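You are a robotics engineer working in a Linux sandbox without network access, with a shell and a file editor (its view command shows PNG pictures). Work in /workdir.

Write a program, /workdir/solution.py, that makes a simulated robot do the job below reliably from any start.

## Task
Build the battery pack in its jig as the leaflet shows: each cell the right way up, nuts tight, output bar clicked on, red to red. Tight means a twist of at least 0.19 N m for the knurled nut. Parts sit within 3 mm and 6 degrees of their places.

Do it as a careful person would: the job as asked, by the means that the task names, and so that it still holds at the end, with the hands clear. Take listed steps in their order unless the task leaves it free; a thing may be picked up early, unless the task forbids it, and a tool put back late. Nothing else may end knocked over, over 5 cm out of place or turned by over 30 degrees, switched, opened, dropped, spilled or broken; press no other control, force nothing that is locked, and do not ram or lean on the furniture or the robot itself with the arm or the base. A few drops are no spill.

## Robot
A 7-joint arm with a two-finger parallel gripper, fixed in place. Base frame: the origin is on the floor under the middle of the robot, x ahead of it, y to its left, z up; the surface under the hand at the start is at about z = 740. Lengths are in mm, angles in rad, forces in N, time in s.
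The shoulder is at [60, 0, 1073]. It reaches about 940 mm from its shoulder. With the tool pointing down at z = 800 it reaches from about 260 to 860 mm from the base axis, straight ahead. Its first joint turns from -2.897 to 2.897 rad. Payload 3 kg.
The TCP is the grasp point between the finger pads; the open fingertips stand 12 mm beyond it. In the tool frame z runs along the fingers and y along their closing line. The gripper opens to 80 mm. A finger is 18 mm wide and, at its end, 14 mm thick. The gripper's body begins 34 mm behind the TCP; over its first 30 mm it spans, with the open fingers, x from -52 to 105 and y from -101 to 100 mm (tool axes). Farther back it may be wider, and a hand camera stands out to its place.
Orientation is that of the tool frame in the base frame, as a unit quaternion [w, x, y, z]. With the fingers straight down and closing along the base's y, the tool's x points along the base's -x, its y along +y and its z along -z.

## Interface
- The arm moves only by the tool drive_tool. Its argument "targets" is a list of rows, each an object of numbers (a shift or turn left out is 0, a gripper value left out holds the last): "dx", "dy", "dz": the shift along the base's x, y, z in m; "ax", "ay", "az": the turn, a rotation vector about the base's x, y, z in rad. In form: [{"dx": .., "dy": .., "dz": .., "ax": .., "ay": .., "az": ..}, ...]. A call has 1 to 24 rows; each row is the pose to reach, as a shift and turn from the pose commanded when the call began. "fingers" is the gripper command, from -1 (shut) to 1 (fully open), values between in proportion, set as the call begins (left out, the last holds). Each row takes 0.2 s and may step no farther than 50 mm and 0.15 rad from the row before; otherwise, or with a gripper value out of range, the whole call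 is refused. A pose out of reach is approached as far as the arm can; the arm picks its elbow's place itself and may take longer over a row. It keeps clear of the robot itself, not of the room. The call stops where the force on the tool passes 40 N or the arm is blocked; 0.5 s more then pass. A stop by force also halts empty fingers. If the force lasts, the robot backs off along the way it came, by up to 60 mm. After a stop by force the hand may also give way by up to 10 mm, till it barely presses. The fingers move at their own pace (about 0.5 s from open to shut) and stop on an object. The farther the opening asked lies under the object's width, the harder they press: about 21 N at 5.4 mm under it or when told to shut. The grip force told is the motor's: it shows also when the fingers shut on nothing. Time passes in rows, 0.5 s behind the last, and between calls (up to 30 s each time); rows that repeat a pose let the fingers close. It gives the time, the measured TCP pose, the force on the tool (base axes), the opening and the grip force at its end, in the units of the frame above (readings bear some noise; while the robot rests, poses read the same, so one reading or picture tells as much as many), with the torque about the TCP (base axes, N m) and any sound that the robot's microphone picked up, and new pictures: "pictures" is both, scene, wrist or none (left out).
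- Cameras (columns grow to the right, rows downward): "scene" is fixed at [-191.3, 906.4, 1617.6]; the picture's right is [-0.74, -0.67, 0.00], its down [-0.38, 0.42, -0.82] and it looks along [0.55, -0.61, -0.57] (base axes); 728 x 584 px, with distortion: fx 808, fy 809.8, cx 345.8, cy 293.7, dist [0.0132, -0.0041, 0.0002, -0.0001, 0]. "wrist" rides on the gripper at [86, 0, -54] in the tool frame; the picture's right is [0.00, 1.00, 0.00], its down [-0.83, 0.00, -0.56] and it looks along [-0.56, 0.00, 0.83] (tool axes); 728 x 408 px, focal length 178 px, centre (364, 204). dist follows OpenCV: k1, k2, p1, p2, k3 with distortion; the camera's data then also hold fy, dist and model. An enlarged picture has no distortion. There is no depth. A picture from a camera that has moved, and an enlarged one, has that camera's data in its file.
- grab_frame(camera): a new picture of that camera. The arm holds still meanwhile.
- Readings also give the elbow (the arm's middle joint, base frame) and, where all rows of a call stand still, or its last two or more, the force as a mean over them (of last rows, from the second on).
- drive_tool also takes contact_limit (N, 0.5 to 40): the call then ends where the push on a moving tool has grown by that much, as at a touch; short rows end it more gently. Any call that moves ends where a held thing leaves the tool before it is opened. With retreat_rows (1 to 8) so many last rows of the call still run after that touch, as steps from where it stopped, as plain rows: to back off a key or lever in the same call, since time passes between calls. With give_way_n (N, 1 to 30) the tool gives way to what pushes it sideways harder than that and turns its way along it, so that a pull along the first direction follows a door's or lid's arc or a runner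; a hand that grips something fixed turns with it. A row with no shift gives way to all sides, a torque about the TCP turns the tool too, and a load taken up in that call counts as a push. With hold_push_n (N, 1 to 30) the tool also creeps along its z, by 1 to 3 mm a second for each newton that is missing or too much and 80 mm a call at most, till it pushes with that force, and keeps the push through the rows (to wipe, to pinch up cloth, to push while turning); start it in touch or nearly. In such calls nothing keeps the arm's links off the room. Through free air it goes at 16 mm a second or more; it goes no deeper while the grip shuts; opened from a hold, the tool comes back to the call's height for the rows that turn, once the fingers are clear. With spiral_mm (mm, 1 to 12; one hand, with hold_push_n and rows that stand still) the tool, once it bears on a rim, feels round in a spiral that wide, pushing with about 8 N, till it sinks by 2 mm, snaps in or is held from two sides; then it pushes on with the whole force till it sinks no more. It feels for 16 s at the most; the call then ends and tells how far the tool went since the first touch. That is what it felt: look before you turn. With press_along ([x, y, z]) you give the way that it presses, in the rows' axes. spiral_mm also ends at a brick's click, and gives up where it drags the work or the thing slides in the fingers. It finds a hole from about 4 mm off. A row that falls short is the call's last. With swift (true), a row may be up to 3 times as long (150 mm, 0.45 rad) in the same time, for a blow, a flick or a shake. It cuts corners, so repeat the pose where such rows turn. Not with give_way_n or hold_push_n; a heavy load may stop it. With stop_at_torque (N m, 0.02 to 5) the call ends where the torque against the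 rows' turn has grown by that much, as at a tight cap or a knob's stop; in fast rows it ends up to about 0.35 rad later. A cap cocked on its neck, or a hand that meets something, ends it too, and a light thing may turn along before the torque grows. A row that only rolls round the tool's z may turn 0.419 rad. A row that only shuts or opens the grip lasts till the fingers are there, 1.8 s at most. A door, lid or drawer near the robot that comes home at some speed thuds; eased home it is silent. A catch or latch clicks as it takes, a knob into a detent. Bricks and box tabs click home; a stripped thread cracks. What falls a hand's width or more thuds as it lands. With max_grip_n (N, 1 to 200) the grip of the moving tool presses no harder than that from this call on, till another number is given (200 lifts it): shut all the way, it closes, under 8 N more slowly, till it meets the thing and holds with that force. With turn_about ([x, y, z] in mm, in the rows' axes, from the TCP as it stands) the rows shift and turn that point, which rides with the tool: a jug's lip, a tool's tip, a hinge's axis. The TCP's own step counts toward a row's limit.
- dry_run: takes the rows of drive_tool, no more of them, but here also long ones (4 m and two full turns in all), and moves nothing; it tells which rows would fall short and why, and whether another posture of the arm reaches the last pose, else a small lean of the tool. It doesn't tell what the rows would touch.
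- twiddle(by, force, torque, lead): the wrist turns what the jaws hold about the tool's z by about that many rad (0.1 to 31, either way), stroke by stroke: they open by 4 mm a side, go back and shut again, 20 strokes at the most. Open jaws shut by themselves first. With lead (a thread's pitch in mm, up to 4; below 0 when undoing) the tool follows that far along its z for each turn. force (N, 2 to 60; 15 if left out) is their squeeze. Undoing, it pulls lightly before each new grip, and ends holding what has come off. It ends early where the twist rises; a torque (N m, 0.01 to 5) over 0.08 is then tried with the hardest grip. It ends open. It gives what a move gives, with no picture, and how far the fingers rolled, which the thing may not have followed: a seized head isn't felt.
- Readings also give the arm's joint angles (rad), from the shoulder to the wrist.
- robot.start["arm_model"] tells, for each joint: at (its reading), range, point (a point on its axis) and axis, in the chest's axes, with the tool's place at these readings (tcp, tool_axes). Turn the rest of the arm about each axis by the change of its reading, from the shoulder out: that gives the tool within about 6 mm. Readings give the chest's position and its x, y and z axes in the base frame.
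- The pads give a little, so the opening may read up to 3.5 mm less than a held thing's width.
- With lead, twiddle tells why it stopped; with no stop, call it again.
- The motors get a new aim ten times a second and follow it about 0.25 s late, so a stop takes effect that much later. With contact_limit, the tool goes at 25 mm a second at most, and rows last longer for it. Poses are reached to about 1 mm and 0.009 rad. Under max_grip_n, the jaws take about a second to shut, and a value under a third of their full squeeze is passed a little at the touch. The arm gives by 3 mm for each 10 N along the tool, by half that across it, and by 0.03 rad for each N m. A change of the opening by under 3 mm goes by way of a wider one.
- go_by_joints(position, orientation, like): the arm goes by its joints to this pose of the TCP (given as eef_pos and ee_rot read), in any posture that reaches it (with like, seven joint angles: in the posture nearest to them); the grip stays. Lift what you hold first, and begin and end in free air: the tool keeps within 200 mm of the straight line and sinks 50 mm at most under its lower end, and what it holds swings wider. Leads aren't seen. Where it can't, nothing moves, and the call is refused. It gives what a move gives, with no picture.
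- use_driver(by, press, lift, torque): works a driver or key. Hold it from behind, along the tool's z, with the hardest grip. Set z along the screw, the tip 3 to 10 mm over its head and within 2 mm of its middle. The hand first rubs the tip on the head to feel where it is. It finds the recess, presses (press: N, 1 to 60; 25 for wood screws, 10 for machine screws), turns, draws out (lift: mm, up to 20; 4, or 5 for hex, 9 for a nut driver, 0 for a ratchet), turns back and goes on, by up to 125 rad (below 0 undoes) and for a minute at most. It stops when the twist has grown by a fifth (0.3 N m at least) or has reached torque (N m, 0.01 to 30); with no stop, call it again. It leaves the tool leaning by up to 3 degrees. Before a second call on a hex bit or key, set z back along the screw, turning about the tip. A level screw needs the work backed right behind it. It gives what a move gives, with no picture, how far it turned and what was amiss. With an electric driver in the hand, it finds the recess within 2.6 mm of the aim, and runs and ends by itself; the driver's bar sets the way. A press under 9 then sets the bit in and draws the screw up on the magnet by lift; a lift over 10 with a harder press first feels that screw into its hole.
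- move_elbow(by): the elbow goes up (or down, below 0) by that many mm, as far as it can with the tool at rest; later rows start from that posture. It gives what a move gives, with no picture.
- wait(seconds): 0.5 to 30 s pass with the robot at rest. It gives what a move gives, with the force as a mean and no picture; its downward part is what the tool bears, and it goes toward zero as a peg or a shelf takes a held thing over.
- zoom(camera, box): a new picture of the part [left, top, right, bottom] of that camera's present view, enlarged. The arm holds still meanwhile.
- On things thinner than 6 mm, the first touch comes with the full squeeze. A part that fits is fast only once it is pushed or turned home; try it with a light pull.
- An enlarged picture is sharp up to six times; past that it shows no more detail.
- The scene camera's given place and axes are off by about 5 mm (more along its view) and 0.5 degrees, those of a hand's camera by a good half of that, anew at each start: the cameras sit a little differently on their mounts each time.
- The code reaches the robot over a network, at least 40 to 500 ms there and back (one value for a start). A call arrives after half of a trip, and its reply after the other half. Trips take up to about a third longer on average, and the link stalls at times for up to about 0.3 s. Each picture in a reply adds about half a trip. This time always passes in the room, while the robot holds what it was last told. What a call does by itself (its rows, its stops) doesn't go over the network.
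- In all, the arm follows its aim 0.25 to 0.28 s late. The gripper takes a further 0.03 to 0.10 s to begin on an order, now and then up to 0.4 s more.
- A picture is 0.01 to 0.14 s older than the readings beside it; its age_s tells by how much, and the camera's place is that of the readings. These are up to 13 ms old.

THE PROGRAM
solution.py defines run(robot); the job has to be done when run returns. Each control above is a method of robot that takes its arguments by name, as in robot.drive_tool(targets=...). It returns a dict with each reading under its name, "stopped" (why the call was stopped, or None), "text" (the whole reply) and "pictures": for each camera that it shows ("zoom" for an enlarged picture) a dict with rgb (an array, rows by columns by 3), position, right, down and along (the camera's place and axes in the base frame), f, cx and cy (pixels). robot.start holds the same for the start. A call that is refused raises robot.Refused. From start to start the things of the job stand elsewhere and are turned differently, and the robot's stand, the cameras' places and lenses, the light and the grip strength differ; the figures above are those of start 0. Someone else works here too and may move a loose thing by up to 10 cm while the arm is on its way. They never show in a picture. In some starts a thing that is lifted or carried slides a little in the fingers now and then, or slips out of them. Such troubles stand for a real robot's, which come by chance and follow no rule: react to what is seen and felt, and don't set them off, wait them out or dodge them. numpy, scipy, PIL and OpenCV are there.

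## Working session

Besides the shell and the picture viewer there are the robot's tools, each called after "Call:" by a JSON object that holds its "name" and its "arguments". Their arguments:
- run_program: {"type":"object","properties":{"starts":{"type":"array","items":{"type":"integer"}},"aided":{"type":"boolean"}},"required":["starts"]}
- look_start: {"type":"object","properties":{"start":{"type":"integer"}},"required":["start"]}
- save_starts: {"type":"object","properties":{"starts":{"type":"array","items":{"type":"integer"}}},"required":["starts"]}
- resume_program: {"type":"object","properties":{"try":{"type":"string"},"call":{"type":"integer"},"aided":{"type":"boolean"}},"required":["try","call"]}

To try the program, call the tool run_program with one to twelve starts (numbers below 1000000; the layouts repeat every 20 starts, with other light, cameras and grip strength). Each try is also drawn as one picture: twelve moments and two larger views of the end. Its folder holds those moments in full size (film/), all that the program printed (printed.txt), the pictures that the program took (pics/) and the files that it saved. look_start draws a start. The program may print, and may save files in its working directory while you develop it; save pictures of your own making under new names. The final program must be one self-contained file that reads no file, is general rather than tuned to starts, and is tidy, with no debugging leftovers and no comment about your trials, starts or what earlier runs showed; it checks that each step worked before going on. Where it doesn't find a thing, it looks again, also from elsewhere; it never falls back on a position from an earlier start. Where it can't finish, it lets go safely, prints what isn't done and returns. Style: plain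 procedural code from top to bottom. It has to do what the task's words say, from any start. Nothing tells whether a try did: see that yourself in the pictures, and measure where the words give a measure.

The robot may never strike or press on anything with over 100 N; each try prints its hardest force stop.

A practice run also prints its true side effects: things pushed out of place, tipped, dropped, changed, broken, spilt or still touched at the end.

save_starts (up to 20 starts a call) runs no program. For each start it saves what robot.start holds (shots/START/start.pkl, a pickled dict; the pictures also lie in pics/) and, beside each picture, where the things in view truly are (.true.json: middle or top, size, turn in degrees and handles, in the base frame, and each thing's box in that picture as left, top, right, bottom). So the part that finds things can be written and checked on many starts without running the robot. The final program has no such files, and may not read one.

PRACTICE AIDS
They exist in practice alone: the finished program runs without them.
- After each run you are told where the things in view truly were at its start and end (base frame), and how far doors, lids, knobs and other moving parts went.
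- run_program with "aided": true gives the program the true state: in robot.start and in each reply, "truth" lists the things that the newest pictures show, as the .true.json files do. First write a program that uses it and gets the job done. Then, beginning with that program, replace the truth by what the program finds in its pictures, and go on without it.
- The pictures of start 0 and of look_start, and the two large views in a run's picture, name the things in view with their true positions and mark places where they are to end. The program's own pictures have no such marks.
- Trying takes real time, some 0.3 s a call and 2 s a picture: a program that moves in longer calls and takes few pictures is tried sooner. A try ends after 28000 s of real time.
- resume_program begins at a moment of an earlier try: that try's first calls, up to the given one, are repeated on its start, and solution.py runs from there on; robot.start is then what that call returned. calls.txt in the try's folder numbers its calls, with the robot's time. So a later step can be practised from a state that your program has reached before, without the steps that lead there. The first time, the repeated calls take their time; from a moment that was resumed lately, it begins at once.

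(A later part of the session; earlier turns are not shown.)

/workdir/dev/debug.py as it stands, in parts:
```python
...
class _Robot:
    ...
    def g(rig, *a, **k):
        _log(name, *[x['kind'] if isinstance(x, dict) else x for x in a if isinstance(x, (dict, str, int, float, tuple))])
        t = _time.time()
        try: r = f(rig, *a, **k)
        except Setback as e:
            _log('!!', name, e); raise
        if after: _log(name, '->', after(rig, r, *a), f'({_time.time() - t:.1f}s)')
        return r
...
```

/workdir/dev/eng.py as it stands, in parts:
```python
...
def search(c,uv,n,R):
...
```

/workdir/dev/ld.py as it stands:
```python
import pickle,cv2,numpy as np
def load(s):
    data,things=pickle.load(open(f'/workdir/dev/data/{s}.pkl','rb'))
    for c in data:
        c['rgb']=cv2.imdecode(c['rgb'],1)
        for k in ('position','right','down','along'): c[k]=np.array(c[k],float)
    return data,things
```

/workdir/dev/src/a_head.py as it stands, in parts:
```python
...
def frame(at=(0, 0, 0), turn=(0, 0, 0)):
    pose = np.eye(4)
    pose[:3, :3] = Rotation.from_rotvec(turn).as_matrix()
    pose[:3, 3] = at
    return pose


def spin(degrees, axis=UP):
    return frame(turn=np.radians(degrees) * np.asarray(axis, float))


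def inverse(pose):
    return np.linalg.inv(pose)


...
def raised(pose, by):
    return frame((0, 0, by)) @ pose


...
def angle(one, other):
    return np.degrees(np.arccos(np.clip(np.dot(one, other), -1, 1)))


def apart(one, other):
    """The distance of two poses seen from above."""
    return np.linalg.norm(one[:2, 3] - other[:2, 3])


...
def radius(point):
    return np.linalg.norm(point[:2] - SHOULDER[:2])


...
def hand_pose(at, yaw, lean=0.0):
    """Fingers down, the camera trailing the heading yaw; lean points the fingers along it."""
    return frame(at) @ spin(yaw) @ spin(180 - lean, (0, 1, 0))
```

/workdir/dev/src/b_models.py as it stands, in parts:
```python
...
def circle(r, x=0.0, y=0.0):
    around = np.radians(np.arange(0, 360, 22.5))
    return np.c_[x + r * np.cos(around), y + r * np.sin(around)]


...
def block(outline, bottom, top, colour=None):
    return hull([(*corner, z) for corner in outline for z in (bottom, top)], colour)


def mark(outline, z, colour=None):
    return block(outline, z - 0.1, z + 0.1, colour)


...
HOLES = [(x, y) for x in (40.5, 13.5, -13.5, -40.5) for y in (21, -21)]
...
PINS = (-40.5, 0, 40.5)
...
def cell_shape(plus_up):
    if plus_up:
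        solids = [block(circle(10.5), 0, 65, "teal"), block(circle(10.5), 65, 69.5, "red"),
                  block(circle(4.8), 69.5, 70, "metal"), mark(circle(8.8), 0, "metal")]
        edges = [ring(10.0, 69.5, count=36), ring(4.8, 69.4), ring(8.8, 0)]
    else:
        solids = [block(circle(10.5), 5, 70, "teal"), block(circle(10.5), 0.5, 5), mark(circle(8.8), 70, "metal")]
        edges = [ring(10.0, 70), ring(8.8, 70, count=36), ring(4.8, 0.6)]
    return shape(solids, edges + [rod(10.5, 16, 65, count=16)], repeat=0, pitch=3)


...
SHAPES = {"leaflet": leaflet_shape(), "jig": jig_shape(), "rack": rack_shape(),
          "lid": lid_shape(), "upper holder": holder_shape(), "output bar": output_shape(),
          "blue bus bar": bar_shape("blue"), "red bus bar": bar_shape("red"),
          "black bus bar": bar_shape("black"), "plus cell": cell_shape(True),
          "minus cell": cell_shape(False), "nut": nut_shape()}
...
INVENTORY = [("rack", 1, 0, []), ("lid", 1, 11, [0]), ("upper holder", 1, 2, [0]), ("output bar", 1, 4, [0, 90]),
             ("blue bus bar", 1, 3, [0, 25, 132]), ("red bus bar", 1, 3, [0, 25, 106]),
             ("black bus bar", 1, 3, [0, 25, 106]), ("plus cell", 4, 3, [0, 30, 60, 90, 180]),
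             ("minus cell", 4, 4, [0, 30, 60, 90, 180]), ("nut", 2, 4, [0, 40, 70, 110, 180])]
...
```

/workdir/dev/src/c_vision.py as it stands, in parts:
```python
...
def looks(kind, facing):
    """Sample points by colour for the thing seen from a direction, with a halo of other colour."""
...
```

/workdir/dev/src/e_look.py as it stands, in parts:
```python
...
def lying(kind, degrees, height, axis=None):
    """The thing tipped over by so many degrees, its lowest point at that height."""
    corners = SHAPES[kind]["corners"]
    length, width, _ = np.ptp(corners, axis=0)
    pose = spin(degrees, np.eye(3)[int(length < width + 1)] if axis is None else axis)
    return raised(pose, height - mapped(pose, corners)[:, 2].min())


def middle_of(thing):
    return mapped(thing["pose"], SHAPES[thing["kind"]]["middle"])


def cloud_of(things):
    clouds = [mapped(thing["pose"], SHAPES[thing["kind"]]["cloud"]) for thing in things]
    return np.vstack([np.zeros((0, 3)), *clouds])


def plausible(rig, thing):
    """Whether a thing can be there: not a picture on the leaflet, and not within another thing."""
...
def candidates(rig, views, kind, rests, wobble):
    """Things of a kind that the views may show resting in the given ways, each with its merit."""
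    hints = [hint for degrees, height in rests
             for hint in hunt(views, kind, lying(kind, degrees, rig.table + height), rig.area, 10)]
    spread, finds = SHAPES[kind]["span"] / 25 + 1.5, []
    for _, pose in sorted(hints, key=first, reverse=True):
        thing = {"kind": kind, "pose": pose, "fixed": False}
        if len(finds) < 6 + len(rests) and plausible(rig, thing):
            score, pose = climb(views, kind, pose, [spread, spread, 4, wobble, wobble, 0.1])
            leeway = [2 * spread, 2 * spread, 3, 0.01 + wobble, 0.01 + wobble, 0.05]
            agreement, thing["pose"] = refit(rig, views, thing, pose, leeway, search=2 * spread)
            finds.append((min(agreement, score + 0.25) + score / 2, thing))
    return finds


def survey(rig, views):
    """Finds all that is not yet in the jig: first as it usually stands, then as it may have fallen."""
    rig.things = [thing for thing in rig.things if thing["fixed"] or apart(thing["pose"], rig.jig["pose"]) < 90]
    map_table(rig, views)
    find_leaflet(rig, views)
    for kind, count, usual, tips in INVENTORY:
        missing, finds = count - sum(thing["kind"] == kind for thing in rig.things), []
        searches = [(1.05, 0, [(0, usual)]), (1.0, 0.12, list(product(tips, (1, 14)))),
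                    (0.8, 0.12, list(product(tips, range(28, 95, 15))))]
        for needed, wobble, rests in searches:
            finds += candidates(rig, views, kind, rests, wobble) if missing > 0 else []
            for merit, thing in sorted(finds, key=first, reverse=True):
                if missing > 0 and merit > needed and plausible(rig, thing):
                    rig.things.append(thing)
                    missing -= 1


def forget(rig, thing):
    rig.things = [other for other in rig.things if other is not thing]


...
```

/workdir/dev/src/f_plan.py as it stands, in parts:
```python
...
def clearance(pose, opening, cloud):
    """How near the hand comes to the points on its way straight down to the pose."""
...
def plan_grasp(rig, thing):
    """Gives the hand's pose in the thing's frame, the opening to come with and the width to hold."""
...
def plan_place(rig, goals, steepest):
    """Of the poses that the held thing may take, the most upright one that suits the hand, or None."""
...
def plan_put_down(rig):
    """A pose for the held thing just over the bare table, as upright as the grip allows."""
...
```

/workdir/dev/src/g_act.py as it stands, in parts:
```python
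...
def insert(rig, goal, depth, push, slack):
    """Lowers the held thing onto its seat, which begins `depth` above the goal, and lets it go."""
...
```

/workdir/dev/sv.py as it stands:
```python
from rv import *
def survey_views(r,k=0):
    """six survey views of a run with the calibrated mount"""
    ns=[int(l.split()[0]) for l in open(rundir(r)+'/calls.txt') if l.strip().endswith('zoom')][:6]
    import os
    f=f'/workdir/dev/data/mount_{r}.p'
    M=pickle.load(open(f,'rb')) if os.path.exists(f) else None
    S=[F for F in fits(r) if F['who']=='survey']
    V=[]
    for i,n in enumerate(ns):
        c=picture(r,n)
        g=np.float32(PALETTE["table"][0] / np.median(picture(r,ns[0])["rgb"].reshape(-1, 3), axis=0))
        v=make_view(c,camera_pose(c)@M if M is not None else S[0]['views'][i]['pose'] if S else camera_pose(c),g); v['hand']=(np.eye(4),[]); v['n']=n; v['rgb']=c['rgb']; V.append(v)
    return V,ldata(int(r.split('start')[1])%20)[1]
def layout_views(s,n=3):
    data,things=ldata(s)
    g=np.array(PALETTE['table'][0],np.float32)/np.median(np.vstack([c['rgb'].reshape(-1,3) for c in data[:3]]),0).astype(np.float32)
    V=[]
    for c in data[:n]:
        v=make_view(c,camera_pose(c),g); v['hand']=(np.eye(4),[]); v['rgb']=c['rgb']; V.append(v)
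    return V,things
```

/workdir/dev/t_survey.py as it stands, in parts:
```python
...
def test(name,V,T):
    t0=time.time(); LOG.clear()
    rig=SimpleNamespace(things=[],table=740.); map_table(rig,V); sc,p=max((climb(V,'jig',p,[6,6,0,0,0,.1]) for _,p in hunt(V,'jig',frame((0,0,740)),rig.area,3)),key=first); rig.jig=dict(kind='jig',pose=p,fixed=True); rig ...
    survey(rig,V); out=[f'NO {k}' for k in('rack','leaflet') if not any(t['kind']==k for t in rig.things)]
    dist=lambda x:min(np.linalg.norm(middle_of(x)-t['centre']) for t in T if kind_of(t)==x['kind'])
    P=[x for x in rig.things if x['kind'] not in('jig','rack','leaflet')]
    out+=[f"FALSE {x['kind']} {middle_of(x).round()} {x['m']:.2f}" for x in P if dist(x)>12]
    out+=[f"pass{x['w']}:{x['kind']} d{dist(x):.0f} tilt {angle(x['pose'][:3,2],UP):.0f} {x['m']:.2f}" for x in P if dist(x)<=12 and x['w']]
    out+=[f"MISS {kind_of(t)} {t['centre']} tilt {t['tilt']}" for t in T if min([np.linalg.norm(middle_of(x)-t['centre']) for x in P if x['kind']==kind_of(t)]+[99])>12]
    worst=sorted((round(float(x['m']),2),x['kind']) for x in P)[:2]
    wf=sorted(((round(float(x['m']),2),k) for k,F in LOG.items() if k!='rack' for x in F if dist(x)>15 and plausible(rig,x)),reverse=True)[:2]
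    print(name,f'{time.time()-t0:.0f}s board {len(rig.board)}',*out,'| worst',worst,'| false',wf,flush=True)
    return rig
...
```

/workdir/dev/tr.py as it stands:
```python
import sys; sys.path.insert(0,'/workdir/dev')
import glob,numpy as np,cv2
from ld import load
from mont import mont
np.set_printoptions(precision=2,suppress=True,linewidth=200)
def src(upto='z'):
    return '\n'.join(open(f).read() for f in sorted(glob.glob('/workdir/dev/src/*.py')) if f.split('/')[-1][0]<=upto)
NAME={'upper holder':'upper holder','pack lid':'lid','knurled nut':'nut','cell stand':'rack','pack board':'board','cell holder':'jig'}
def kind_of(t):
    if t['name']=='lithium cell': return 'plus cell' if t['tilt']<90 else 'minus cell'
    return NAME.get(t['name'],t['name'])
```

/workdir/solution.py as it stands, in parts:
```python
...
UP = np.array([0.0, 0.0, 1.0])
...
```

```bash
cd /workdir; python3 - <<'E'
import sys; sys.path.insert(0,'dev')
from ld import load
d,T=load(0)
for t in T: print(t)
E
cat > dev/t_rigs.py <<'E'
import sys,time; sys.path.insert(0,'/workdir/dev')
from t_survey import *
for s in map(int,sys.argv[1:]):
    V,T=layout_views(s); R=test(str(s),V,T)
    pickle.dump((R,T),open(f'/workdir/dev/data/rig_{s}.p','wb'))
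E
export OMP_NUM_THREADS=1; (python3 dev/t_rigs.py 0 1 2 3 4 5 6 7 8 9 > /tmp/p1.txt 2>&1 &  python3 dev/t_rigs.py 10 11 12 13 14 15 16 17 18 19 > /tmp/p2.txt 2>&1; wait); cat /tmp/p1.txt /tmp/p2.txt
```

```text
{'name': 'lithium cell', 'centre': [608.0, 538.0, 775.0], 'size': [21.0, 21.0, 70.0], 'yaw': 73.0, 'tilt': 0, 'foot_top_z': [740.0, 810.0]}
{'name': 'lithium cell', 'centre': [549.0, 345.0, 780.0], 'size': [21.0, 21.0, 70.0], 'yaw': -89.0, 'tilt': 0, 'foot_top_z': [745.0, 815.0]}
{'name': 'lithium cell', 'centre': [492.0, 392.0, 780.0], 'size': [21.0, 21.0, 70.0], 'yaw': -89.0, 'tilt': 180, 'foot_top_z': [745.0, 815.0]}
{'name': 'lithium cell', 'centre': [547.0, 439.0, 780.0], 'size': [21.0, 21.0, 70.0], 'yaw': -89.0, 'tilt': 180, 'foot_top_z': [745.0, 815.0]}
{'name': 'lithium cell', 'centre': [493.0, 298.0, 780.0], 'size': [21.0, 21.0, 70.0], 'yaw': -89.0, 'tilt': 0, 'foot_top_z': [745.0, 815.0]}
{'name': 'lithium cell', 'centre': [548.0, 392.0, 780.0], 'size': [21.0, 21.0, 70.0], 'yaw': -89.0, 'tilt': 0, 'foot_top_z': [745.0, 815.0]}
{'name': 'lithium cell', 'centre': [493.0, 345.0, 780.0], 'size': [21.0, 21.0, 70.0], 'yaw': -89.0, 'tilt': 180, 'foot_top_z': [745.0, 815.0]}
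{'name': 'lithium cell', 'centre': [549.0, 298.0, 780.0], 'size': [21.0, 21.0, 70.0], 'yaw': -89.0, 'tilt': 180, 'foot_top_z': [745.0, 815.0]}
{'name': 'upper holder', 'centre': [734.0, 342.0, 749.0], 'size': [192.0, 72.0, 18.0], 'yaw': -79.0, 'tilt': 0, 'foot_top_z': [740.0, 758.0]}
{'name': 'red bus bar', 'centre': [465.0, -223.0, 753.0], 'size': [24.0, 64.0, 27.0], 'yaw': -58.0, 'tilt': 0, 'foot_top_z': [740.0, 767.0]}
{'name': 'blue bus bar', 'centre': [460.0, -35.0, 753.0], 'size': [50.0, 64.0, 27.0], 'yaw': -131.0, 'tilt': 0, 'foot_top_z': [740.0, 767.0]}
{'name': 'black bus bar', 'centre': [592.0, -176.0, 759.0], 'size': [24.0, 64.0, 27.0], 'yaw': -81.0, 'tilt': 0, 'foot_top_z': [746.0, 773.0]}
{'name': 'pack lid', 'centre': [727.0, -155.0, 756.0], 'size': [192.0, 72.0, 5.0], 'yaw': -81.0, 'tilt': 0, 'foot_top_z': [754.0, 759.0]}
{'name': 'knurled nut', 'centre': [666.0, -215.0, 753.0], 'size': [25.0, 25.0, 15.0], 'yaw': -81.0, 'tilt': 0, 'foot_top_z': [746.0, 761.0]}
{'name': 'knurled nut', 'centre': [629.0, -308.0, 751.0], 'size': [25.0, 25.0, 15.0], 'yaw': 20.0, 'tilt': 38, 'foot_top_z': [736.0, 766.0]}
{'name': 'output bar', 'centre': [650.0, -114.0, 760.0], 'size': [108.0, 26.0, 29.0], 'yaw': -81.0, 'tilt': 0, 'foot_top_z': [746.0, 775.0]}
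Traceback (most recent call last):
  File "/workdir/dev/t_rigs.py", line 4, in <module>
    V,T=layout_views(s); R=test(str(s),V,T)
                           ~~~~^^^^^^^^^^^^
  File "/workdir/dev/t_survey.py", line 14, in test
    survey(rig,V); out=[f'NO {k}' for k in('rack','leaflet') if not any(t['kind']==k for t in rig.things)]
    ~~~~~~^^^^^^^
  File "<string>", line 900, in survey
  File "/workdir/dev/t_survey.py", line 7, in candidates
    F=_c(rig,views,kind,rests,wobble)
  File "<string>", line 878, in candidates
  File "<string>", line 446, in hunt
ValueError: max() iterable argument is empty
Traceback (most recent call last):
  File "/workdir/dev/t_rigs.py", line 4, in <module>
    V,T=layout_views(s); R=test(str(s),V,T)
                           ~~~~^^^^^^^^^^^^
  File "/workdir/dev/t_survey.py", line 14, in test
    survey(rig,V); out=[f'NO {k}' for k in('rack','leaflet') if not any(t['kind']==k for t in rig.things)]
    ~~~~~~^^^^^^^
  File "<string>", line 900, in survey
  File "/workdir/dev/t_survey.py", line 7, in candidates
    F=_c(rig,views,kind,rests,wobble)
  File "<string>", line 878, in candidates
  File "<string>", line 446, in hunt
ValueError: max() iterable argument is empty
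```

```bash
cd /workdir; python3 - <<'E'
import re
p='dev/src/b_models.py'; s=open(p).read()
s=s.replace('''        solids = [block(circle(10.5), 5, 70, "teal"), block(circle(10.5), 0.5, 5), mark(circle(8.8), 70, "metal")]
''','''        solids = [block(circle(10.5), 5, 70, "teal"), block(circle(10.5), 0.5, 5), mark(circle(8.8), 70, "metal"),
                  mark(circle(10.4), 0.5, "red"), mark(circle(4.8), 0.1, "metal")]
''')
open(p,'w').write(s)
E
python3 - <<'E'
import sys; sys.path.insert(0,'/workdir/dev')
from rv import *
for kind,count,usual,tips in INVENTORY:
    for t in [0]+tips:
        rest=lying(kind,t,740); g=looks(kind,tuple(np.round(3*rest[2,:3])))
        print(kind,t,[(a,round(w,1)) for a,_,w in g])
E
export OMP_NUM_THREADS=1; (python3 dev/t_rigs.py 0 1 2 3 4 5 6 7 8 9 > /tmp/p1.txt 2>&1 &  python3 dev/t_rigs.py 10 11 12 13 14 15 16 17 18 19 > /tmp/p2.txt 2>&1; wait); cut -c1-330 /tmp/p1.txt /tmp/p2.txt
```

```text
rack 0 [('beige', np.float64(29.6)), ('not beige', np.float64(17.1))]
lid 0 [('not white', np.float64(17.5)), ('white', np.float64(25.8))]
lid 0 [('not white', np.float64(17.5)), ('white', np.float64(25.8))]
upper holder 0 [('not yellow', np.float64(21.5)), ('yellow', np.float64(22.6))]
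upper holder 0 [('not yellow', np.float64(21.5)), ('yellow', np.float64(22.6))]
output bar 0 [('black', np.float64(5.1)), ('not orange', np.float64(14.3)), ('orange', np.float64(16.7)), ('red', np.float64(4.9)), ('yellow', np.float64(4.6))]
output bar 0 [('black', np.float64(5.1)), ('not orange', np.float64(14.3)), ('orange', np.float64(16.7)), ('red', np.float64(4.9)), ('yellow', np.float64(4.6))]
output bar 90 [('not orange', np.float64(14.5)), ('orange', np.float64(17.7)), ('yellow', np.float64(4.6))]
blue bus bar 0 [('blue', np.float64(23.4)), ('brass', np.float64(4.6)), ('not blue', np.float64(10.6))]
blue bus bar 0 [('blue', np.float64(23.4)), ('brass', np.float64(4.6)), ('not blue', np.float64(10.6))]
blue bus bar 25 [('blue', np.float64(23.1)), ('brass', np.float64(5.8)), ('not blue', np.float64(10.6))]
blue bus bar 132 [('blue', np.float64(21.4)), ('not blue', np.float64(10.2))]
red bus bar 0 [('brass', np.float64(4.7)), ('not red', np.float64(13.3)), ('red', np.float64(16.7))]
red bus bar 0 [('brass', np.float64(4.7)), ('not red', np.float64(13.3)), ('red', np.float64(16.7))]
red bus bar 25 [('brass', np.float64(6.0)), ('not red', np.float64(13.3)), ('red', np.float64(16.4))]
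red bus bar 106 [('brass', np.float64(6.3)), ('not red', np.float64(13.4)), ('red', np.float64(13.2))]
black bus bar 0 [('black', np.float64(16.9)), ('brass', np.float64(4.7)), ('not black', np.float64(13.3))]
black bus bar 0 [('black', np.float64(16.9)), ('brass', np.float64(4.7)), ('not black', np.float64(13.3))]
black bus bar 25 [('black', np.float64(16.6)), ('brass', np.float64(6.0)), ('not black', np.float64(13.3))]
black bus bar 106 [('black', np.float64(13.2)), ('brass', np.float64(6.3)), ('not black', np.float64(13.4))]
plus cell 0 [('metal', np.float64(3.9)), ('not teal', np.float64(8.9)), ('red', np.float64(7.3))]
plus cell 0 [('metal', np.float64(3.9)), ('not teal', np.float64(8.9)), ('red', np.float64(7.3))]
plus cell 30 [('metal', np.float64(3.9)), ('not teal', np.float64(10.9)), ('red', np.float64(7.7)), ('teal', np.float64(9.2))]
plus cell 60 [('metal', np.float64(3.2)), ('not teal', np.float64(13.1)), ('red', np.float64(6.8)), ('teal', np.float64(14.9))]
plus cell 90 [('not teal', np.float64(13.4)), ('red', np.float64(4.2)), ('teal', np.float64(16.4))]
plus cell 180 [('metal', np.float64(6.9)), ('not teal', np.float64(8.9)), ('teal', np.float64(4.7))]
minus cell 0 [('metal', np.float64(6.9)), ('not teal', np.float64(8.9)), ('teal', np.float64(4.7))]
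minus cell 0 [('metal', np.float64(6.9)), ('not teal', np.float64(8.9)), ('teal', np.float64(4.7))]
minus cell 30 [('metal', np.float64(6.8)), ('not teal', np.float64(10.9)), ('teal', np.float64(10.3))]
minus cell 60 [('metal', np.float64(5.3)), ('not teal', np.float64(13.1)), ('teal', np.float64(15.3))]
minus cell 90 [('not teal', np.float64(13.4)), ('red', np.float64(3.0)), ('teal', np.float64(16.2))]
minus cell 180 [('metal', np.float64(3.9)), ('not teal', np.float64(8.9)), ('red', np.float64(7.3))]
nut 0 [('metal', np.float64(16.4)), ('not metal', np.float64(13.9))]
nut 0 [('metal', np.float64(16.4)), ('not metal', np.float64(13.9))]
nut 40 [('metal', np.float64(13.8)), ('not metal', np.float64(14.1))]
nut 70 [('metal', np.float64(9.3)), ('not metal', np.float64(13.5))]
nut 110 [('metal', np.float64(8.1)), ('not metal', np.float64(13.5))]
nut 180 [('metal', np.float64(16.4)), ('not metal', np.float64(13.9))]
0 jig 0.87 21s board 1452 pass1:red bus bar d6 tilt 20 0.98 pass1:minus cell d6 tilt 2 1.14 pass1:nut d9 tilt 108 1.19 | worst [(0.98, 'red bus bar'), (1.06, 'plus cell')] | false [(0.99, 'nut'), (0.98, 'nut')]
1 jig 0.88 18s board 1368 FALSE plus cell [703. 407. 776.] 1.22 FALSE plus cell [651. 310. 776.] 1.17 FALSE minus cell [708. 313. 775.] 1.15 FALSE minus cell [705. 360. 775.] 1.11 FALSE nut [ 682. -335.  767.] 1.11 MISS plus cell [707.0, 315.0, 780.0] tilt 0 MISS minus cell [703.0, 409.0, 780.0] tilt 180 MISS plus cell [705.0, 3
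2 jig 0.89 5s board 1387 | worst [(1.08, 'plus cell'), (1.1, 'plus cell')] | false [(0.89, 'nut'), (0.77, 'nut')]
3 jig 0.81 17s board 1272 FALSE plus cell [694. 543. 782.] 1.18 FALSE plus cell [638. 450. 783.] 1.12 FALSE minus cell [694. 447. 782.] 1.08 FALSE minus cell [564. 280. 779.] 1.05 pass1:upper holder d6 tilt 9 0.89 pass1:output bar d6 tilt 0 1.10 MISS plus cell [698.0, 452.0, 780.0] tilt 0 MISS minus cell [698.0, 546.0, 780.0] ti
4 jig 0.86 24s board 1427 FALSE plus cell [658. 304. 783.] 1.14 FALSE plus cell [604. 354. 783.] 1.11 FALSE minus cell [544. 168. 779.] 1.06 pass1:blue bus bar d7 tilt 129 0.92 MISS plus cell [430.0, 462.0, 775.0] tilt 0 MISS plus cell [547.0, 166.0, 775.0] tilt 0 MISS minus cell [605.0, 353.0, 780.0] tilt 180 MISS minus cell [6
5 jig 0.87 5s board 1458 | worst [(1.06, 'plus cell'), (1.11, 'plus cell')] | false [(0.89, 'nut'), (0.7, 'minus cell')]
6 jig 0.87 28s board 1429 FALSE plus cell [421. 377. 776.] 1.22 FALSE minus cell [359. 276. 780.] 0.83 pass1:red bus bar d4 tilt 9 0.85 MISS minus cell [422.0, 373.0, 780.0] tilt 180 MISS plus cell [356.0, 271.0, 775.0] tilt 0 MISS blue bus bar [394.0, -51.0, 753.0] tilt 0 | worst [(0.83, 'minus cell'), (0.85, 'red bus bar')] | 
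7 jig 0.73 20s board 1368 FALSE plus cell [594. 401. 782.] 1.12 FALSE plus cell [649. 354. 780.] 1.09 FALSE plus cell [651. 496. 780.] 1.07 FALSE minus cell [651. 448. 778.] 1.04 FALSE minus cell [650. 399. 779.] 1.02 FALSE minus cell [523. 515. 769.] 0.93 MISS plus cell [522.0, 514.0, 775.0] tilt 0 MISS plus cell [648.0, 402.0,
8 jig 0.88 5s board 1278 | worst [(1.13, 'red bus bar'), (1.15, 'plus cell')] | false [(0.84, 'nut'), (0.73, 'red bus bar')]
9 jig 0.89 44s board 1341 FALSE black bus bar [830. 724. 777.] 0.84 FALSE plus cell [586. 341. 782.] 1.16 FALSE minus cell [589. 310. 828.] 0.90 FALSE nut [611. 100. 759.] 0.98 FALSE nut [587. 147. 827.] 0.93 MISS minus cell [587.0, 341.0, 780.0] tilt 180 MISS plus cell [448.0, 121.0, 775.0] tilt 0 MISS red bus bar [380.0, -293.
10 jig 0.87 40s board 1479 FALSE black bus bar [919. -43. 840.] 0.99 FALSE plus cell [705. 494. 786.] 1.22 FALSE minus cell [646. 517. 754.] 0.98 FALSE nut [607. 171. 763.] 1.10 pass1:upper holder d5 tilt 0 0.89 MISS plus cell [477.0, 533.0, 775.0] tilt 0 MISS minus cell [708.0, 491.0, 780.0] tilt 180 MISS black bus bar [403.0, 
11 jig 0.83 24s board 1574 FALSE plus cell [630. 517. 785.] 1.14 FALSE plus cell [578. 421. 785.] 1.13 FALSE minus cell [633. 421. 783.] 1.00 FALSE minus cell [632. 469. 783.] 0.99 pass1:blue bus bar d6 tilt 25 0.82 MISS plus cell [638.0, 424.0, 780.0] tilt 0 MISS minus cell [634.0, 518.0, 780.0] tilt 180 MISS plus cell [636.0, 
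12 jig 0.84 27s board 1444 FALSE plus cell [644. 495. 782.] 1.16 FALSE minus cell [449. 459. 770.] 0.97 pass1:blue bus bar d8 tilt 153 0.97 MISS plus cell [454.0, 456.0, 775.0] tilt 0 MISS minus cell [648.0, 495.0, 780.0] tilt 180 | worst [(0.97, 'blue bus bar'), (0.97, 'minus cell')] | false [(1.0, 'nut'), (0.93, 'blue bus bar'
13 jig 0.87 37s board 1400 FALSE blue bus bar [465.   8. 765.] 0.91 FALSE plus cell [693. 444. 781.] 1.15 FALSE plus cell [694. 305. 778.] 1.15 FALSE minus cell [571. 398. 774.] 1.08 FALSE minus cell [560. 254. 774.] 0.97 FALSE nut [891. 106. 761.] 1.05 pass1:output bar d3 tilt 4 1.08 MISS plus cell [577.0, 402.0, 775.0] tilt 0 
14 jig 0.86 30s board 1471 FALSE red bus bar [554. 147. 768.] 0.83 FALSE plus cell [596. 372. 781.] 1.13 FALSE plus cell [536. 330. 783.] 1.13 FALSE minus cell [593. 324. 787.] 1.10 FALSE minus cell [382. 368. 776.] 0.83 pass1:plus cell d3 tilt 10 1.08 MISS plus cell [383.0, 363.0, 775.0] tilt 0 MISS minus cell [536.0, 326.0, 78
15 jig 0.84 36s board 1491 FALSE red bus bar [626. 258. 784.] 0.85 FALSE plus cell [537. 430. 781.] 1.17 FALSE minus cell [543. 408. 799.] 0.93 MISS plus cell [445.0, 471.0, 775.0] tilt 0 MISS minus cell [536.0, 433.0, 780.0] tilt 180 MISS red bus bar [411.0, -106.0, 753.0] tilt 0 MISS black bus bar [440.0, 45.0, 753.0] tilt 0 |
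16 jig 0.87 22s board 1402 FALSE plus cell [580. 304. 780.] 1.13 FALSE plus cell [512. 389. 780.] 1.08 FALSE minus cell [414. 226. 775.] 0.99 pass1:blue bus bar d3 tilt 8 1.36 pass1:plus cell d3 tilt 2 1.19 pass1:plus cell d4 tilt 5 1.19 MISS plus cell [518.0, 564.0, 775.0] tilt 0 MISS minus cell [514.0, 389.0, 780.0] tilt 180 M
17 jig 0.88 17s board 1412 FALSE plus cell [648. 407. 777.] 1.13 FALSE minus cell [690. 619. 770.] 1.04 pass1:nut d5 tilt 108 1.09 MISS plus cell [691.0, 619.0, 775.0] tilt 0 MISS minus cell [648.0, 404.0, 780.0] tilt 180 MISS rack [620.0, 475.0, 749.0] tilt 0 MISS leaflet [928.0, 239.0, 873.0] tilt 0 MISS jig [620.0, 220.0, 796
18 jig 0.89 31s board 1504 FALSE plus cell [684. 321. 783.] 1.27 FALSE minus cell [616. 251. 861.] 0.89 FALSE nut [655. -10. 753.] 1.01 MISS minus cell [686.0, 325.0, 780.0] tilt 180 MISS plus cell [473.0, 48.0, 775.0] tilt 0 MISS red bus bar [520.0, -412.0, 753.0] tilt 0 MISS nut [719.0, -438.0, 747.0] tilt 0 | worst [(0.89, 'm
19 jig 0.80 30s board 1598 FALSE plus cell [648. 398. 787.] 1.24 FALSE plus cell [592. 349. 786.] 1.17 FALSE minus cell [518. 192. 781.] 1.05 FALSE minus cell [593. 275. 865.] 0.84 pass1:blue bus bar d10 tilt 15 0.82 MISS plus cell [399.0, 324.0, 775.0] tilt 0 MISS minus cell [592.0, 349.0, 780.0] tilt 180 MISS minus cell [648.0
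```

```bash
cd /workdir; python3 - <<'E'
p='dev/src/e_look.py'; s=open(p).read()
old=s[s.index('    for kind, count, usual, tips in INVENTORY:'):s.index('def forget')]
new='''    finds = {kind: [] for kind, *_ in INVENTORY}
    for level, (kind, count, usual, tips) in product(range(3), INVENTORY):
        missing = count - sum(thing["kind"] == kind for thing in rig.things)
        rests = [(0, usual)], product(tips, (1, 14)), product(tips, range(28, 95, 15))
        finds[kind] += candidates(rig, views, kind, list(rests[level]), 0.12 * (level > 0)) if missing > 0 else []
        for merit, thing in sorted(finds[kind], key=first, reverse=True):
            if missing > 0 and merit > (1.05, 0.97, 0.78)[level] and plausible(rig, thing):
                rig.things.append(thing)
                missing -= 1


'''
s=s.replace(old,new)
s=s.replace('''            finds.append((min(agreement, score + 0.25) + score / 2, thing))''','''            finds.append((min(agreement, score + 0.25) + score / 2 - angle(thing["pose"][:3, 2], UP) / 700, thing))''')
open(p,'w').write(s)
p='dev/t_survey.py'; s=open(p).read()
s=s.replace("for t in T if min(","for t in T if kind_of(t) not in ('jig','rack','leaflet','board') and min(")
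open(p,'w').write(s)
E
export OMP_NUM_THREADS=1; (python3 dev/t_rigs.py 0 1 2 3 4 5 6 7 8 9 > /tmp/p1.txt 2>&1 &  python3 dev/t_rigs.py 10 11 12 13 14 15 16 17 18 19 > /tmp/p2.txt 2>&1; wait); sed 's/| worst.*//' /tmp/p1.txt /tmp/p2.txt | cut -c1-420;  python3 dev/t_survey.py 019_start{0,1,2,3,4,5}
```

```text
0 jig 0.87 21s board 1452 pass1:minus cell d6 tilt 2 1.14 pass1:nut d9 tilt 108 1.04 pass1:red bus bar d6 tilt 20 0.95 
1 jig 0.88 14s board 1368 FALSE nut [ 682. -335.  767.] 1.02 pass1:plus cell d6 tilt 3 1.06 MISS nut [800.0, -359.0, 751.0] tilt 35 
2 jig 0.89 5s board 1387 
3 jig 0.81 13s board 1272 pass1:output bar d6 tilt 0 1.10 pass1:plus cell d4 tilt 1 1.08 pass1:plus cell d4 tilt 1 1.05 pass1:upper holder d7 tilt 9 0.87 
4 jig 0.86 20s board 1427 FALSE plus cell [542. 179. 777.] 1.09 MISS plus cell [547.0, 166.0, 775.0] tilt 0 
5 jig 0.87 4s board 1458 
6 jig 0.87 23s board 1429 FALSE red bus bar [576. 187. 762.] 0.83 pass1:plus cell d6 tilt 11 0.83 MISS red bus bar [402.0, -241.0, 753.0] tilt 0 MISS blue bus bar [394.0, -51.0, 753.0] tilt 0 
7 jig 0.73 15s board 1368 pass1:plus cell d4 tilt 3 1.05 pass1:plus cell d2 tilt 3 1.04 
8 jig 0.88 4s board 1278 
9 jig 0.89 36s board 1341 FALSE nut [609.  76. 748.] 0.92 FALSE nut [610. 100. 757.] 0.91 MISS red bus bar [380.0, -293.0, 753.0] tilt 0 MISS blue bus bar [495.0, -106.0, 759.0] tilt 0 MISS black bus bar [459.0, -183.0, 759.0] tilt 0 MISS lid [628.0, -193.0, 756.0] tilt 0 MISS nut [555.0, -239.0, 753.0] tilt 0 MISS nut [511.0, -371.0, 747.0] tilt 0 MISS output bar [561.0, -136.0, 760.0] tilt 0 
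10 jig 0.87 36s board 1479 FALSE nut [607. 171. 763.] 1.01 FALSE black bus bar [775. 244. 809.] 0.87 pass1:upper holder d5 tilt 1 0.89 MISS black bus bar [403.0, -35.0, 753.0] tilt 0 MISS nut [444.0, -266.0, 747.0] tilt 0 
11 jig 0.83 12s board 1574 pass1:plus cell d8 tilt 5 1.09 pass1:plus cell d6 tilt 3 1.07 pass1:blue bus bar d6 tilt 25 0.78 
12 jig 0.84 22s board 1444 pass1:blue bus bar d8 tilt 1 0.93 pass1:plus cell d9 tilt 9 0.94 
13 jig 0.87 23s board 1400 FALSE plus cell [567. 240. 781.] 0.98 FALSE nut [891. 106. 761.] 1.00 FALSE blue bus bar [465.   8. 765.] 0.89 pass1:output bar d3 tilt 4 1.07 pass1:plus cell d7 tilt 2 1.05 MISS plus cell [566.0, 251.0, 775.0] tilt 0 MISS blue bus bar [461.0, 9.0, 753.0] tilt 0 MISS nut [700.0, -295.0, 751.0] tilt 41 
14 jig 0.86 24s board 1471 pass1:plus cell d3 tilt 10 1.07 pass1:plus cell d3 tilt 8 1.05 MISS red bus bar [341.0, -248.0, 753.0] tilt 0 MISS blue bus bar [416.0, -103.0, 753.0] tilt 0 
15 jig 0.84 28s board 1491 MISS red bus bar [411.0, -106.0, 753.0] tilt 0 MISS black bus bar [440.0, 45.0, 753.0] tilt 0 
16 jig 0.87 17s board 1402 pass1:blue bus bar d3 tilt 8 1.35 pass1:plus cell d3 tilt 1 1.20 pass1:plus cell d3 tilt 2 1.17 pass1:plus cell d2 tilt 2 1.00 
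17 jig 0.88 18s board 1412 FALSE plus cell [793. 431. 784.] 1.01 FALSE nut [654. 232. 794.] 0.95 MISS plus cell [691.0, 619.0, 775.0] tilt 0 MISS nut [666.0, -206.0, 751.0] tilt 42 
18 jig 0.89 33s board 1504 FALSE plus cell [467.  46. 787.] 0.85 FALSE nut [841. 182. 767.] 0.95 MISS plus cell [473.0, 48.0, 775.0] tilt 0 MISS nut [719.0, -438.0, 747.0] tilt 0 
19 jig 0.80 27s board 1598 pass1:plus cell d7 tilt 3 1.07 pass1:plus cell d7 tilt 5 0.88 
019_start0 jig 0.83 20s board 1425 pass1:nut d11 tilt 15 1.06 | worst [(1.06, 'nut'), (1.21, 'plus cell')] | false [(0.89, 'nut'), (0.8, 'nut')]
019_start1 jig 0.90 10s board 1295 | worst [(1.14, 'nut'), (1.14, 'plus cell')] | false [(0.77, 'nut'), (0.77, 'nut')]
019_start2 jig 0.87 13s board 1253 pass1:red bus bar d1 tilt 19 1.27 | worst [(1.11, 'black bus bar'), (1.16, 'plus cell')] | false [(0.81, 'nut'), (0.81, 'black bus bar')]
019_start3 jig 0.86 15s board 1238 pass1:output bar d6 tilt 2 1.07 pass1:black bus bar d6 tilt 0 1.13 | worst [(1.07, 'output bar'), (1.09, 'plus cell')] | false [(0.94, 'nut'), (0.87, 'nut')]
019_start4 jig 0.88 9s board 1355 | worst [(1.13, 'plus cell'), (1.16, 'plus cell')] | false [(0.88, 'nut'), (0.75, 'nut')]
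019_start5 jig 0.89 9s board 1402 | worst [(1.19, 'plus cell'), (1.22, 'plus cell')] | false [(0.94, 'nut'), (0.81, 'nut')]
```

```bash
cd /workdir; cat > dev/t_plan.py <<'E'
import sys,time; sys.path.insert(0,'/workdir/dev')
from rv import *
def rig_for(s):
    R,T=pickle.load(open(f'/workdir/dev/data/rig_{s}.p','rb'))
    found=R.things; R.things=[x for x in found if x['kind'] in('jig','rack','leaflet')]
    R.jig['pose']=frame(R.jig['pose'][:3,3])@spin(90)
    for x in R.things: x['fixed']=x is R.jig
    for t in T:
        k=kind_of(t)
        if k in('jig','rack','leaflet','board'): continue
        tilt=t['tilt']%180; yaw=t['yaw']
        c=[x for x in found if x['kind']==k and np.linalg.norm(middle_of(x)-t['centre'])<12]
        if k=='output bar' and c and c[0]['pose'][:3,0]@spin(yaw)[:3,0]<0: yaw+=180
        P=spin(yaw)@spin(tilt,(1,0,0)); P[:3,3]=np.array(t['centre'])-P[:3,:3]@SHAPES[k]['middle']
        R.things.append(dict(kind=k,pose=P,fixed=False))
    R.failed=[];R.held=None;R.tool=hand_pose((500,0,900),0)
    return R
JOBS=[("minus cell" if n//2%2 else "plus cell",(x,y,10)) for n,(x,y) in enumerate(HOLES)]+[("upper holder",(0,0,66))]+[(f"{c} bus bar",(x,0,80)) for c,x in zip(("black","blue","red"),PINS)]+[("lid",(0,0,86.7)),("nut",(-82,0,95)),("nut",(82,0,95)),("output bar",(0,0,92))]
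def step(R,kind,seat,thing=None):
    goals=R.jig["pose"] @ [frame(seat) @ spin(turn) for turn in range(0, 360, SHAPES[kind]["repeat"] or 15)]
    th=thing or min((x for x in R.things if x['kind']==kind and not x['fixed']),key=lambda x:apart(x['pose'],goals[0]))
    t0=time.time()
    try: g,o,w=plan_grasp(R,th)
    except Setback: th['fixed']=True; return f'{kind}: NO GRASP r{radius(th["pose"][:3,3]):.0f}',th,False
    t1=time.time(); h=th['pose']@g; room=clearance(h,o,cloud_of([x for x in R.things if x is not th]))
    th.update(grip=inverse(g),width=w); R.held=th; forget(R,th); R.tool=raised(h,25)
    goal=plan_place(R,goals,33); t2=time.time()
    txt=f"{kind[:5]} w{w:.0f} x{g[0,3]:.0f} z{g[2,3]:.0f} p{angle(g[:3,2],-UP):.0f} l{angle(h[:3,2],-UP):.0f} c{room:.0f}"
    if goal is None:
        pd=plan_put_down(R); hh=pd@inverse(th['grip']); txt+=f" PUTDOWN tilt {angle(pd[:3,2],UP):.0f} lean {angle(hh[:3,2],-UP):.0f} at {pd[:2,3].round()} {time.time()-t2:.0f}s"; th['pose']=raised(pd,-3)
    else: th['pose']=goal; th['fixed']=True
    R.things.append(th); R.held=None
    if t2-t0>3: txt+=f' ({t1-t0:.0f}+{t2-t1:.0f}s)'
    return txt,th,goal is None
if __name__=='__main__':
  for s in map(int,sys.argv[1:]):
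    R=rig_for(s); out=[]
    for kind,seat in JOBS:
        for _ in range(3):
            txt,th,again=step(R,kind,seat)
            if not re.search(r' p0 l0 c[5-7]$',txt) or ' x0 ' not in txt: out.append(txt)
            if not again: break
    print(s,'; '.join(out),flush=True)
E
export OMP_NUM_THREADS=1; time (python3 dev/t_plan.py 0 1 2 3 4 5 6 7 8 9 > /tmp/p1.txt 2>&1 &  python3 dev/t_plan.py 10 11 12 13 14 15 16 17 18 19 > /tmp/p2.txt 2>&1; wait); cat /tmp/p1.txt /tmp/p2.txt
```

```text
0 minus w21 x-0 z65 p0 l0 c7; plus  w21 x-0 z65 p0 l0 c7; blue  w12 x-1 z22 p10 l10 c7; red b w12 x-0 z22 p0 l0 c7; lid w72 x20 z10 p0 l0 c7; nut w25 x-0 z15 p0 l0 c7; nut w25 x-0 z15 p0 l38 c7; outpu w26 x-0 z19 p0 l0 c7
1 minus w21 x-0 z65 p0 l0 c7; black w12 x-0 z22 p0 l0 c7; lid w72 x20 z10 p0 l0 c7; nut: NO GRASP r824
2 minus w21 x-0 z65 p0 l0 c7; upper w72 x-23 z17 p20 l20 c7 PUTDOWN tilt 0 lean 20 at [428. 409.] 0s; black w12 x0 z22 p0 l10 c7; red b w12 x-0 z22 p0 l20 c7; lid w72 x20 z10 p0 l0 c7; nut w25 x-1 z15 p10 l10 c7; outpu w26 x-0 z19 p0 l0 c7
3 plus  w21 x-2 z65 p20 l20 c7; plus  w21 x-1 z65 p10 l10 c7; minus w21 x-2 z65 p20 l20 c7 PUTDOWN tilt 0 lean 20 at [495. 483.] 0s; upper w34 x-74 z16 p10 l10 c7; black w12 x-0 z22 p0 l0 c7; blue  w12 x1 z22 p10 l10 c7; lid w72 x20 z10 p0 l0 c7; outpu w26 x-0 z19 p0 l0 c7
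4 plus  w21 x-0 z65 p0 l0 c7; blue  w12 x0 z22 p10 l10 c7; red b w12 x-0 z22 p0 l0 c7; lid w72 x20 z10 p0 l0 c7; nut w25 x-0 z15 p0 l0 c7
5 black w12 x-0 z22 p0 l0 c7; red b w12 x0 z22 p0 l6 c7; lid w72 x-0 z10 p0 l0 c7; nut w25 x-0 z15 p0 l0 c7
6 plus  w21 x1 z65 p10 l10 c7; plus  w21 x-0 z65 p0 l0 c7; upper w72 x20 z18 p0 l0 c5; blue  w12 x-1 z22 p20 l20 c7; lid w72 x20 z10 p0 l0 c7; nut w25 x-0 z15 p0 l0 c7
7 minus w21 x-0 z65 p0 l0 c7; upper w72 x3 z17 p20 l20 c7 PUTDOWN tilt 0 lean 20 at [ 450. -351.] 0s; black w12 x-0 z22 p0 l0 c7; blue  w12 x0 z22 p0 l6 c7; lid w34 x-72 z10 p0 l0 c7
8 plus  w21 x-0 z65 p0 l0 c7; minus w21 x-0 z65 p0 l0 c7; plus  w21 x-0 z65 p0 l0 c7; minus w21 x-0 z65 p0 l0 c7; minus w21 x-0 z65 p0 l0 c7; upper w72 x20 z18 p0 l0 c5; red b w12 x0 z22 p0 l9 c7; lid w72 x20 z10 p0 l0 c7; nut w25 x-2 z17 p20 l20 c7
9 plus  w21 x1 z65 p10 l10 c7; upper w56 x-0 z26 p0 l0 c7; red b w12 x-0 z22 p0 l0 c7; lid w72 x20 z10 p0 l0 c7
10 plus  w21 x-0 z65 p0 l0 c7; minus w21 x-1 z65 p10 l10 c7 PUTDOWN tilt 0 lean 10 at [ 605. -354.] 0s; black w12 x-1 z22 p20 l20 c7; blue  w12 x1 z22 p10 l10 c7; red b w12 x0 z22 p0 l8 c7; lid w72 x20 z10 p0 l0 c7; nut w25 x-0 z15 p0 l0 c7
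11 plus  w21 x-0 z65 p0 l0 c7; minus w21 x-0 z65 p0 l0 c7; upper w34 x-75 z15 p20 l20 c7; black w12 x-0 z22 p0 l0 c7; blue  w12 x1 z22 p8 l12 c7; lid w72 x-0 z10 p0 l0 c7; nut w25 x-0 z15 p0 l0 c7; nut w25 x-2 z18 p17 l22 c7; outpu w26 x0 z19 p0 l0 c7 PUTDOWN tilt 0 lean 0 at [ 431. -371.] 0s; outpu w26 x0 z19 p0 l0 c7 PUTDOWN tilt 0 lean 0 at [ 431. -371.] 0s; outpu w26 x0 z19 p0 l0 c7 PUTDOWN tilt 0 lean 0 at [ 431. -371.] 0s
12 minus w21 x-0 z65 p0 l0 c7; plus  w21 x-2 z65 p20 l20 c7; black w12 x-0 z22 p0 l7 c7; blue  w12 x-1 z22 p10 l10 c7; red b w12 x-0 z22 p0 l0 c7; lid w72 x20 z10 p0 l0 c7; outpu w26 x-0 z19 p0 l0 c7
13 plus  w21 x-0 z65 p0 l0 c7; minus w21 x-0 z65 p0 l0 c7; upper w72 x22 z18 p10 l10 c7; blue  w12 x-1 z22 p10 l10 c7; red b w12 x-0 z22 p0 l0 c7; lid w72 x20 z10 p0 l0 c7; nut w25 x-0 z15 p0 l0 c7; nut w25 x-3 z17 p21 l20 c7
14 plus  w21 x-0 z65 p0 l0 c7; minus w21 x-0 z65 p0 l0 c7; blue  w12 x-1 z22 p20 l20 c7; red b w12 x0 z22 p20 l20 c7; lid w72 x-0 z10 p0 l0 c7; outpu w26 x-25 z19 p0 l0 c7
15 minus w21 x-0 z65 p0 l0 c7; upper w72 x40 z18 p0 l0 c7; black w12 x-1 z22 p10 l10 c7; blue  w12 x0 z22 p0 l5 c7; red b w12 x-2 z22 p20 l20 c7; lid w72 x20 z10 p0 l0 c7
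16 plus  w21 x-0 z65 p0 l0 c7; minus w21 x-0 z65 p0 l0 c7; minus w21 x-0 z65 p0 l0 c7; minus w21 x-0 z65 p0 l0 c7; blue  w12 x-0 z22 p2 l8 c7; red b w12 x0 z22 p0 l8 c7; lid w72 x20 z10 p0 l0 c7; outpu w26 x-0 z19 p0 l0 c7
17 plus  w21 x-1 z65 p10 l10 c7; plus  w21 x-3 z64 p30 l30 c7 PUTDOWN tilt 0 lean 30 at [453. 486.] 0s; plus cell: NO GRASP r884; minus w21 x-1 z65 p10 l10 c7; black w12 x-1 z22 p10 l10 c7; blue  w12 x-0 z22 p0 l0 c7; lid w72 x20 z10 p0 l0 c7; nut w25 x-0 z15 p0 l0 c7; nut w25 x-3 z17 p22 l20 c7
18 plus  w21 x1 z65 p10 l10 c7; black w12 x-0 z22 p0 l0 c7; blue  w12 x-0 z22 p0 l8 c7; lid w72 x20 z10 p0 l0 c7
19 plus  w21 x-0 z65 p0 l0 c7; minus w21 x-0 z65 p0 l0 c7; upper w72 x-20 z18 p0 l0 c7; blue  w12 x-1 z22 p10 l10 c7; red b w12 x-0 z22 p0 l0 c7
real	0m40.846s
user	1m18.016s
sys	0m0.056s
```

```bash
cd /workdir; python3 - <<'E'
import pickle,glob,numpy as np
f=glob.glob('shots/*/start.pkl')[0]; s=pickle.load(open(f,'rb')); m=s['arm_model']; print(m)
E
grep -h "plan_grasp ->" runs/019_*/log.txt | awk '{print}' | python3 -c "
import sys,re,numpy as np
L=[]
for l in sys.stdin:
    m=re.search(r'open \S+ \[\s*(\S+)\s+(\S+)\s+(\S+)\s*\] twist (\S+) lean (\S+)',l)
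    if m: x,y,z,t,le=map(float,m.groups()); L.append((round(np.hypot(x-60,y)),z,t,le))
L.sort(); print(L[:8],L[-8:])"; cat dev/collect_motion.py | head -40
```

```text
{'at': [0.99187, -0.09931, 0.00035, 2.35532, 0.0, 0.88575, 0.99205], 'range': [[-2.86234, 2.86234], [-1.72788, 1.72788], [-2.86234, 2.86234], [0.10472, 3.03687], [-2.86234, 2.86234], [-0.57596, 3.12414], [-3.64774, 2.07694]], 'point': [[60.0, 0.0, 0.0], [60.0, 0.0, 0.0], [42.9, -26.2, 314.4], [87.8, 42.5, 322.6], [278.9, 335.1, 143.5], [278.9, 335.1, 143.5], [327.1, 408.8, 36.5]], 'axis': [[0.0, 0.0, 1.0], [-0.837, 0.5472, 0.0], [-0.0543, -0.083, 0.9951], [-0.8372, 0.5469, 0.0], [0.4235, 0.6482, -0.6328], [-0.8372, 0.5469, -0.0001], [0.0, -0.0001, -1.0]], 'slides': [False, False, False, False, False, False, False], 'tcp': [327.1, 408.8, -63.5], 'tool_axes': [[-1.0, -0.0001, 0.0], [-0.0001, 1.0, -0.0001], [0.0, -0.0001, -1.0]]}
[(402, 762.3, 39.0, 10.0), (457, 762.1, 48.0, 0.0), (463, 762.1, 46.0, 0.0), (467, 805.5, 45.0, 1.0), (474, 758.5, 75.0, 0.0), (488, 805.2, 45.0, 1.0), (513, 767.9, 20.0, 10.0), (514, 805.6, 60.0, 1.0)] [(723, 809.6, 45.0, 0.0), (739, 810.1, 30.0, 1.0), (756, 757.9, 74.0, 0.0), (761, 809.7, 45.0, 1.0), (769, 805.6, 45.0, 1.0), (775, 757.9, 43.0, 0.0), (775, 758.4, 65.0, 0.0), (828, 759.2, -32.0, 20.0)]

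S={}
def note(reply):
    w,x,y,z=reply['ee_rot']
    S['tool']=frame(reply['eef_pos'],Rotation.from_quat([x,y,z,w]).as_rotvec()); S['reply']=reply
    return reply
def attitude(pose):
    lean=swing(-UP,pose[:3,2]); x=lean[:3,:3].T@pose[:3,0]
    b=bearing(pose[:3,3]); yaw=np.degrees(np.arctan2(-x[1],-x[0]))
    return np.r_[pose[:3,3],turn_between(np.eye(4),lean),(yaw-b+135)%360-135+b]
def from_attitude(a):
    return frame(a[:3],a[3:6])@hand_pose((0,0,0),a[6])
def route(start,end,step=40):
    a,b=attitude(start),attitude(end)
    n=int(np.ceil(1.5*max(np.linalg.norm((b-a)[:3])/step,(np.linalg.norm((b-a)[3:6])+np.radians(abs(b-a)[6]))/0.14,0.1)))
    s=np.arange(1,n+1)/n
    return [from_attitude(a+(b-a)*t) for t in s*s*(3-2*s)]
def drive(robot,poses,**options):
    base=S['tool']
    for k in range(0,len(poses),20):
        rows=[dict(zip(('dx','dy','dz','ax','ay','az'),map(float,np.r_[(p[:3,3]-base[:3,3])/1000,turn_between(base,p)]))) for p in poses[k:k+20]]
        reply=note(robot.drive_tool(targets=rows,**options)); base=poses[k:k+20][-1]
        if reply['stopped'] or 'out of reach' in reply['text']:
            print('SHORT',reply['text'].split('\n')[-1][:200]); return False
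    return True
def move(robot,pose,**o):
    r=route(S['tool'],pose); return drive(robot,r+r[-1:],**o)
import pickle
def run(robot):
    note(robot.start); data=[]; things={}
    def snap(box,tag):
        r=robot.zoom(camera='wrist',box=[int(b) for b in box]); c=dict(r['pictures']['zoom']); c['tag']=tag; c['tool']=S['tool']; c['q']=S['reply']['joint angles']
        data.append(c)
        for t in r.get('truth',[]): things[(t['name'],*[round(v/8) for v in t['centre']])]=t
        return c
    def close(P,rad,tag):
        c=data[-1]; d=np.array(P)-c['position']; z=d@c['along']
        u,v=364+177.8*d@c['right']/z,204+177.8*d@c['down']/z
        hh=min(204,max(34,rad*177.8/z)); hw=hh*728/408
        u=np.clip(u,hw,728-hw); v=np.clip(v,hh,408-hh)
```

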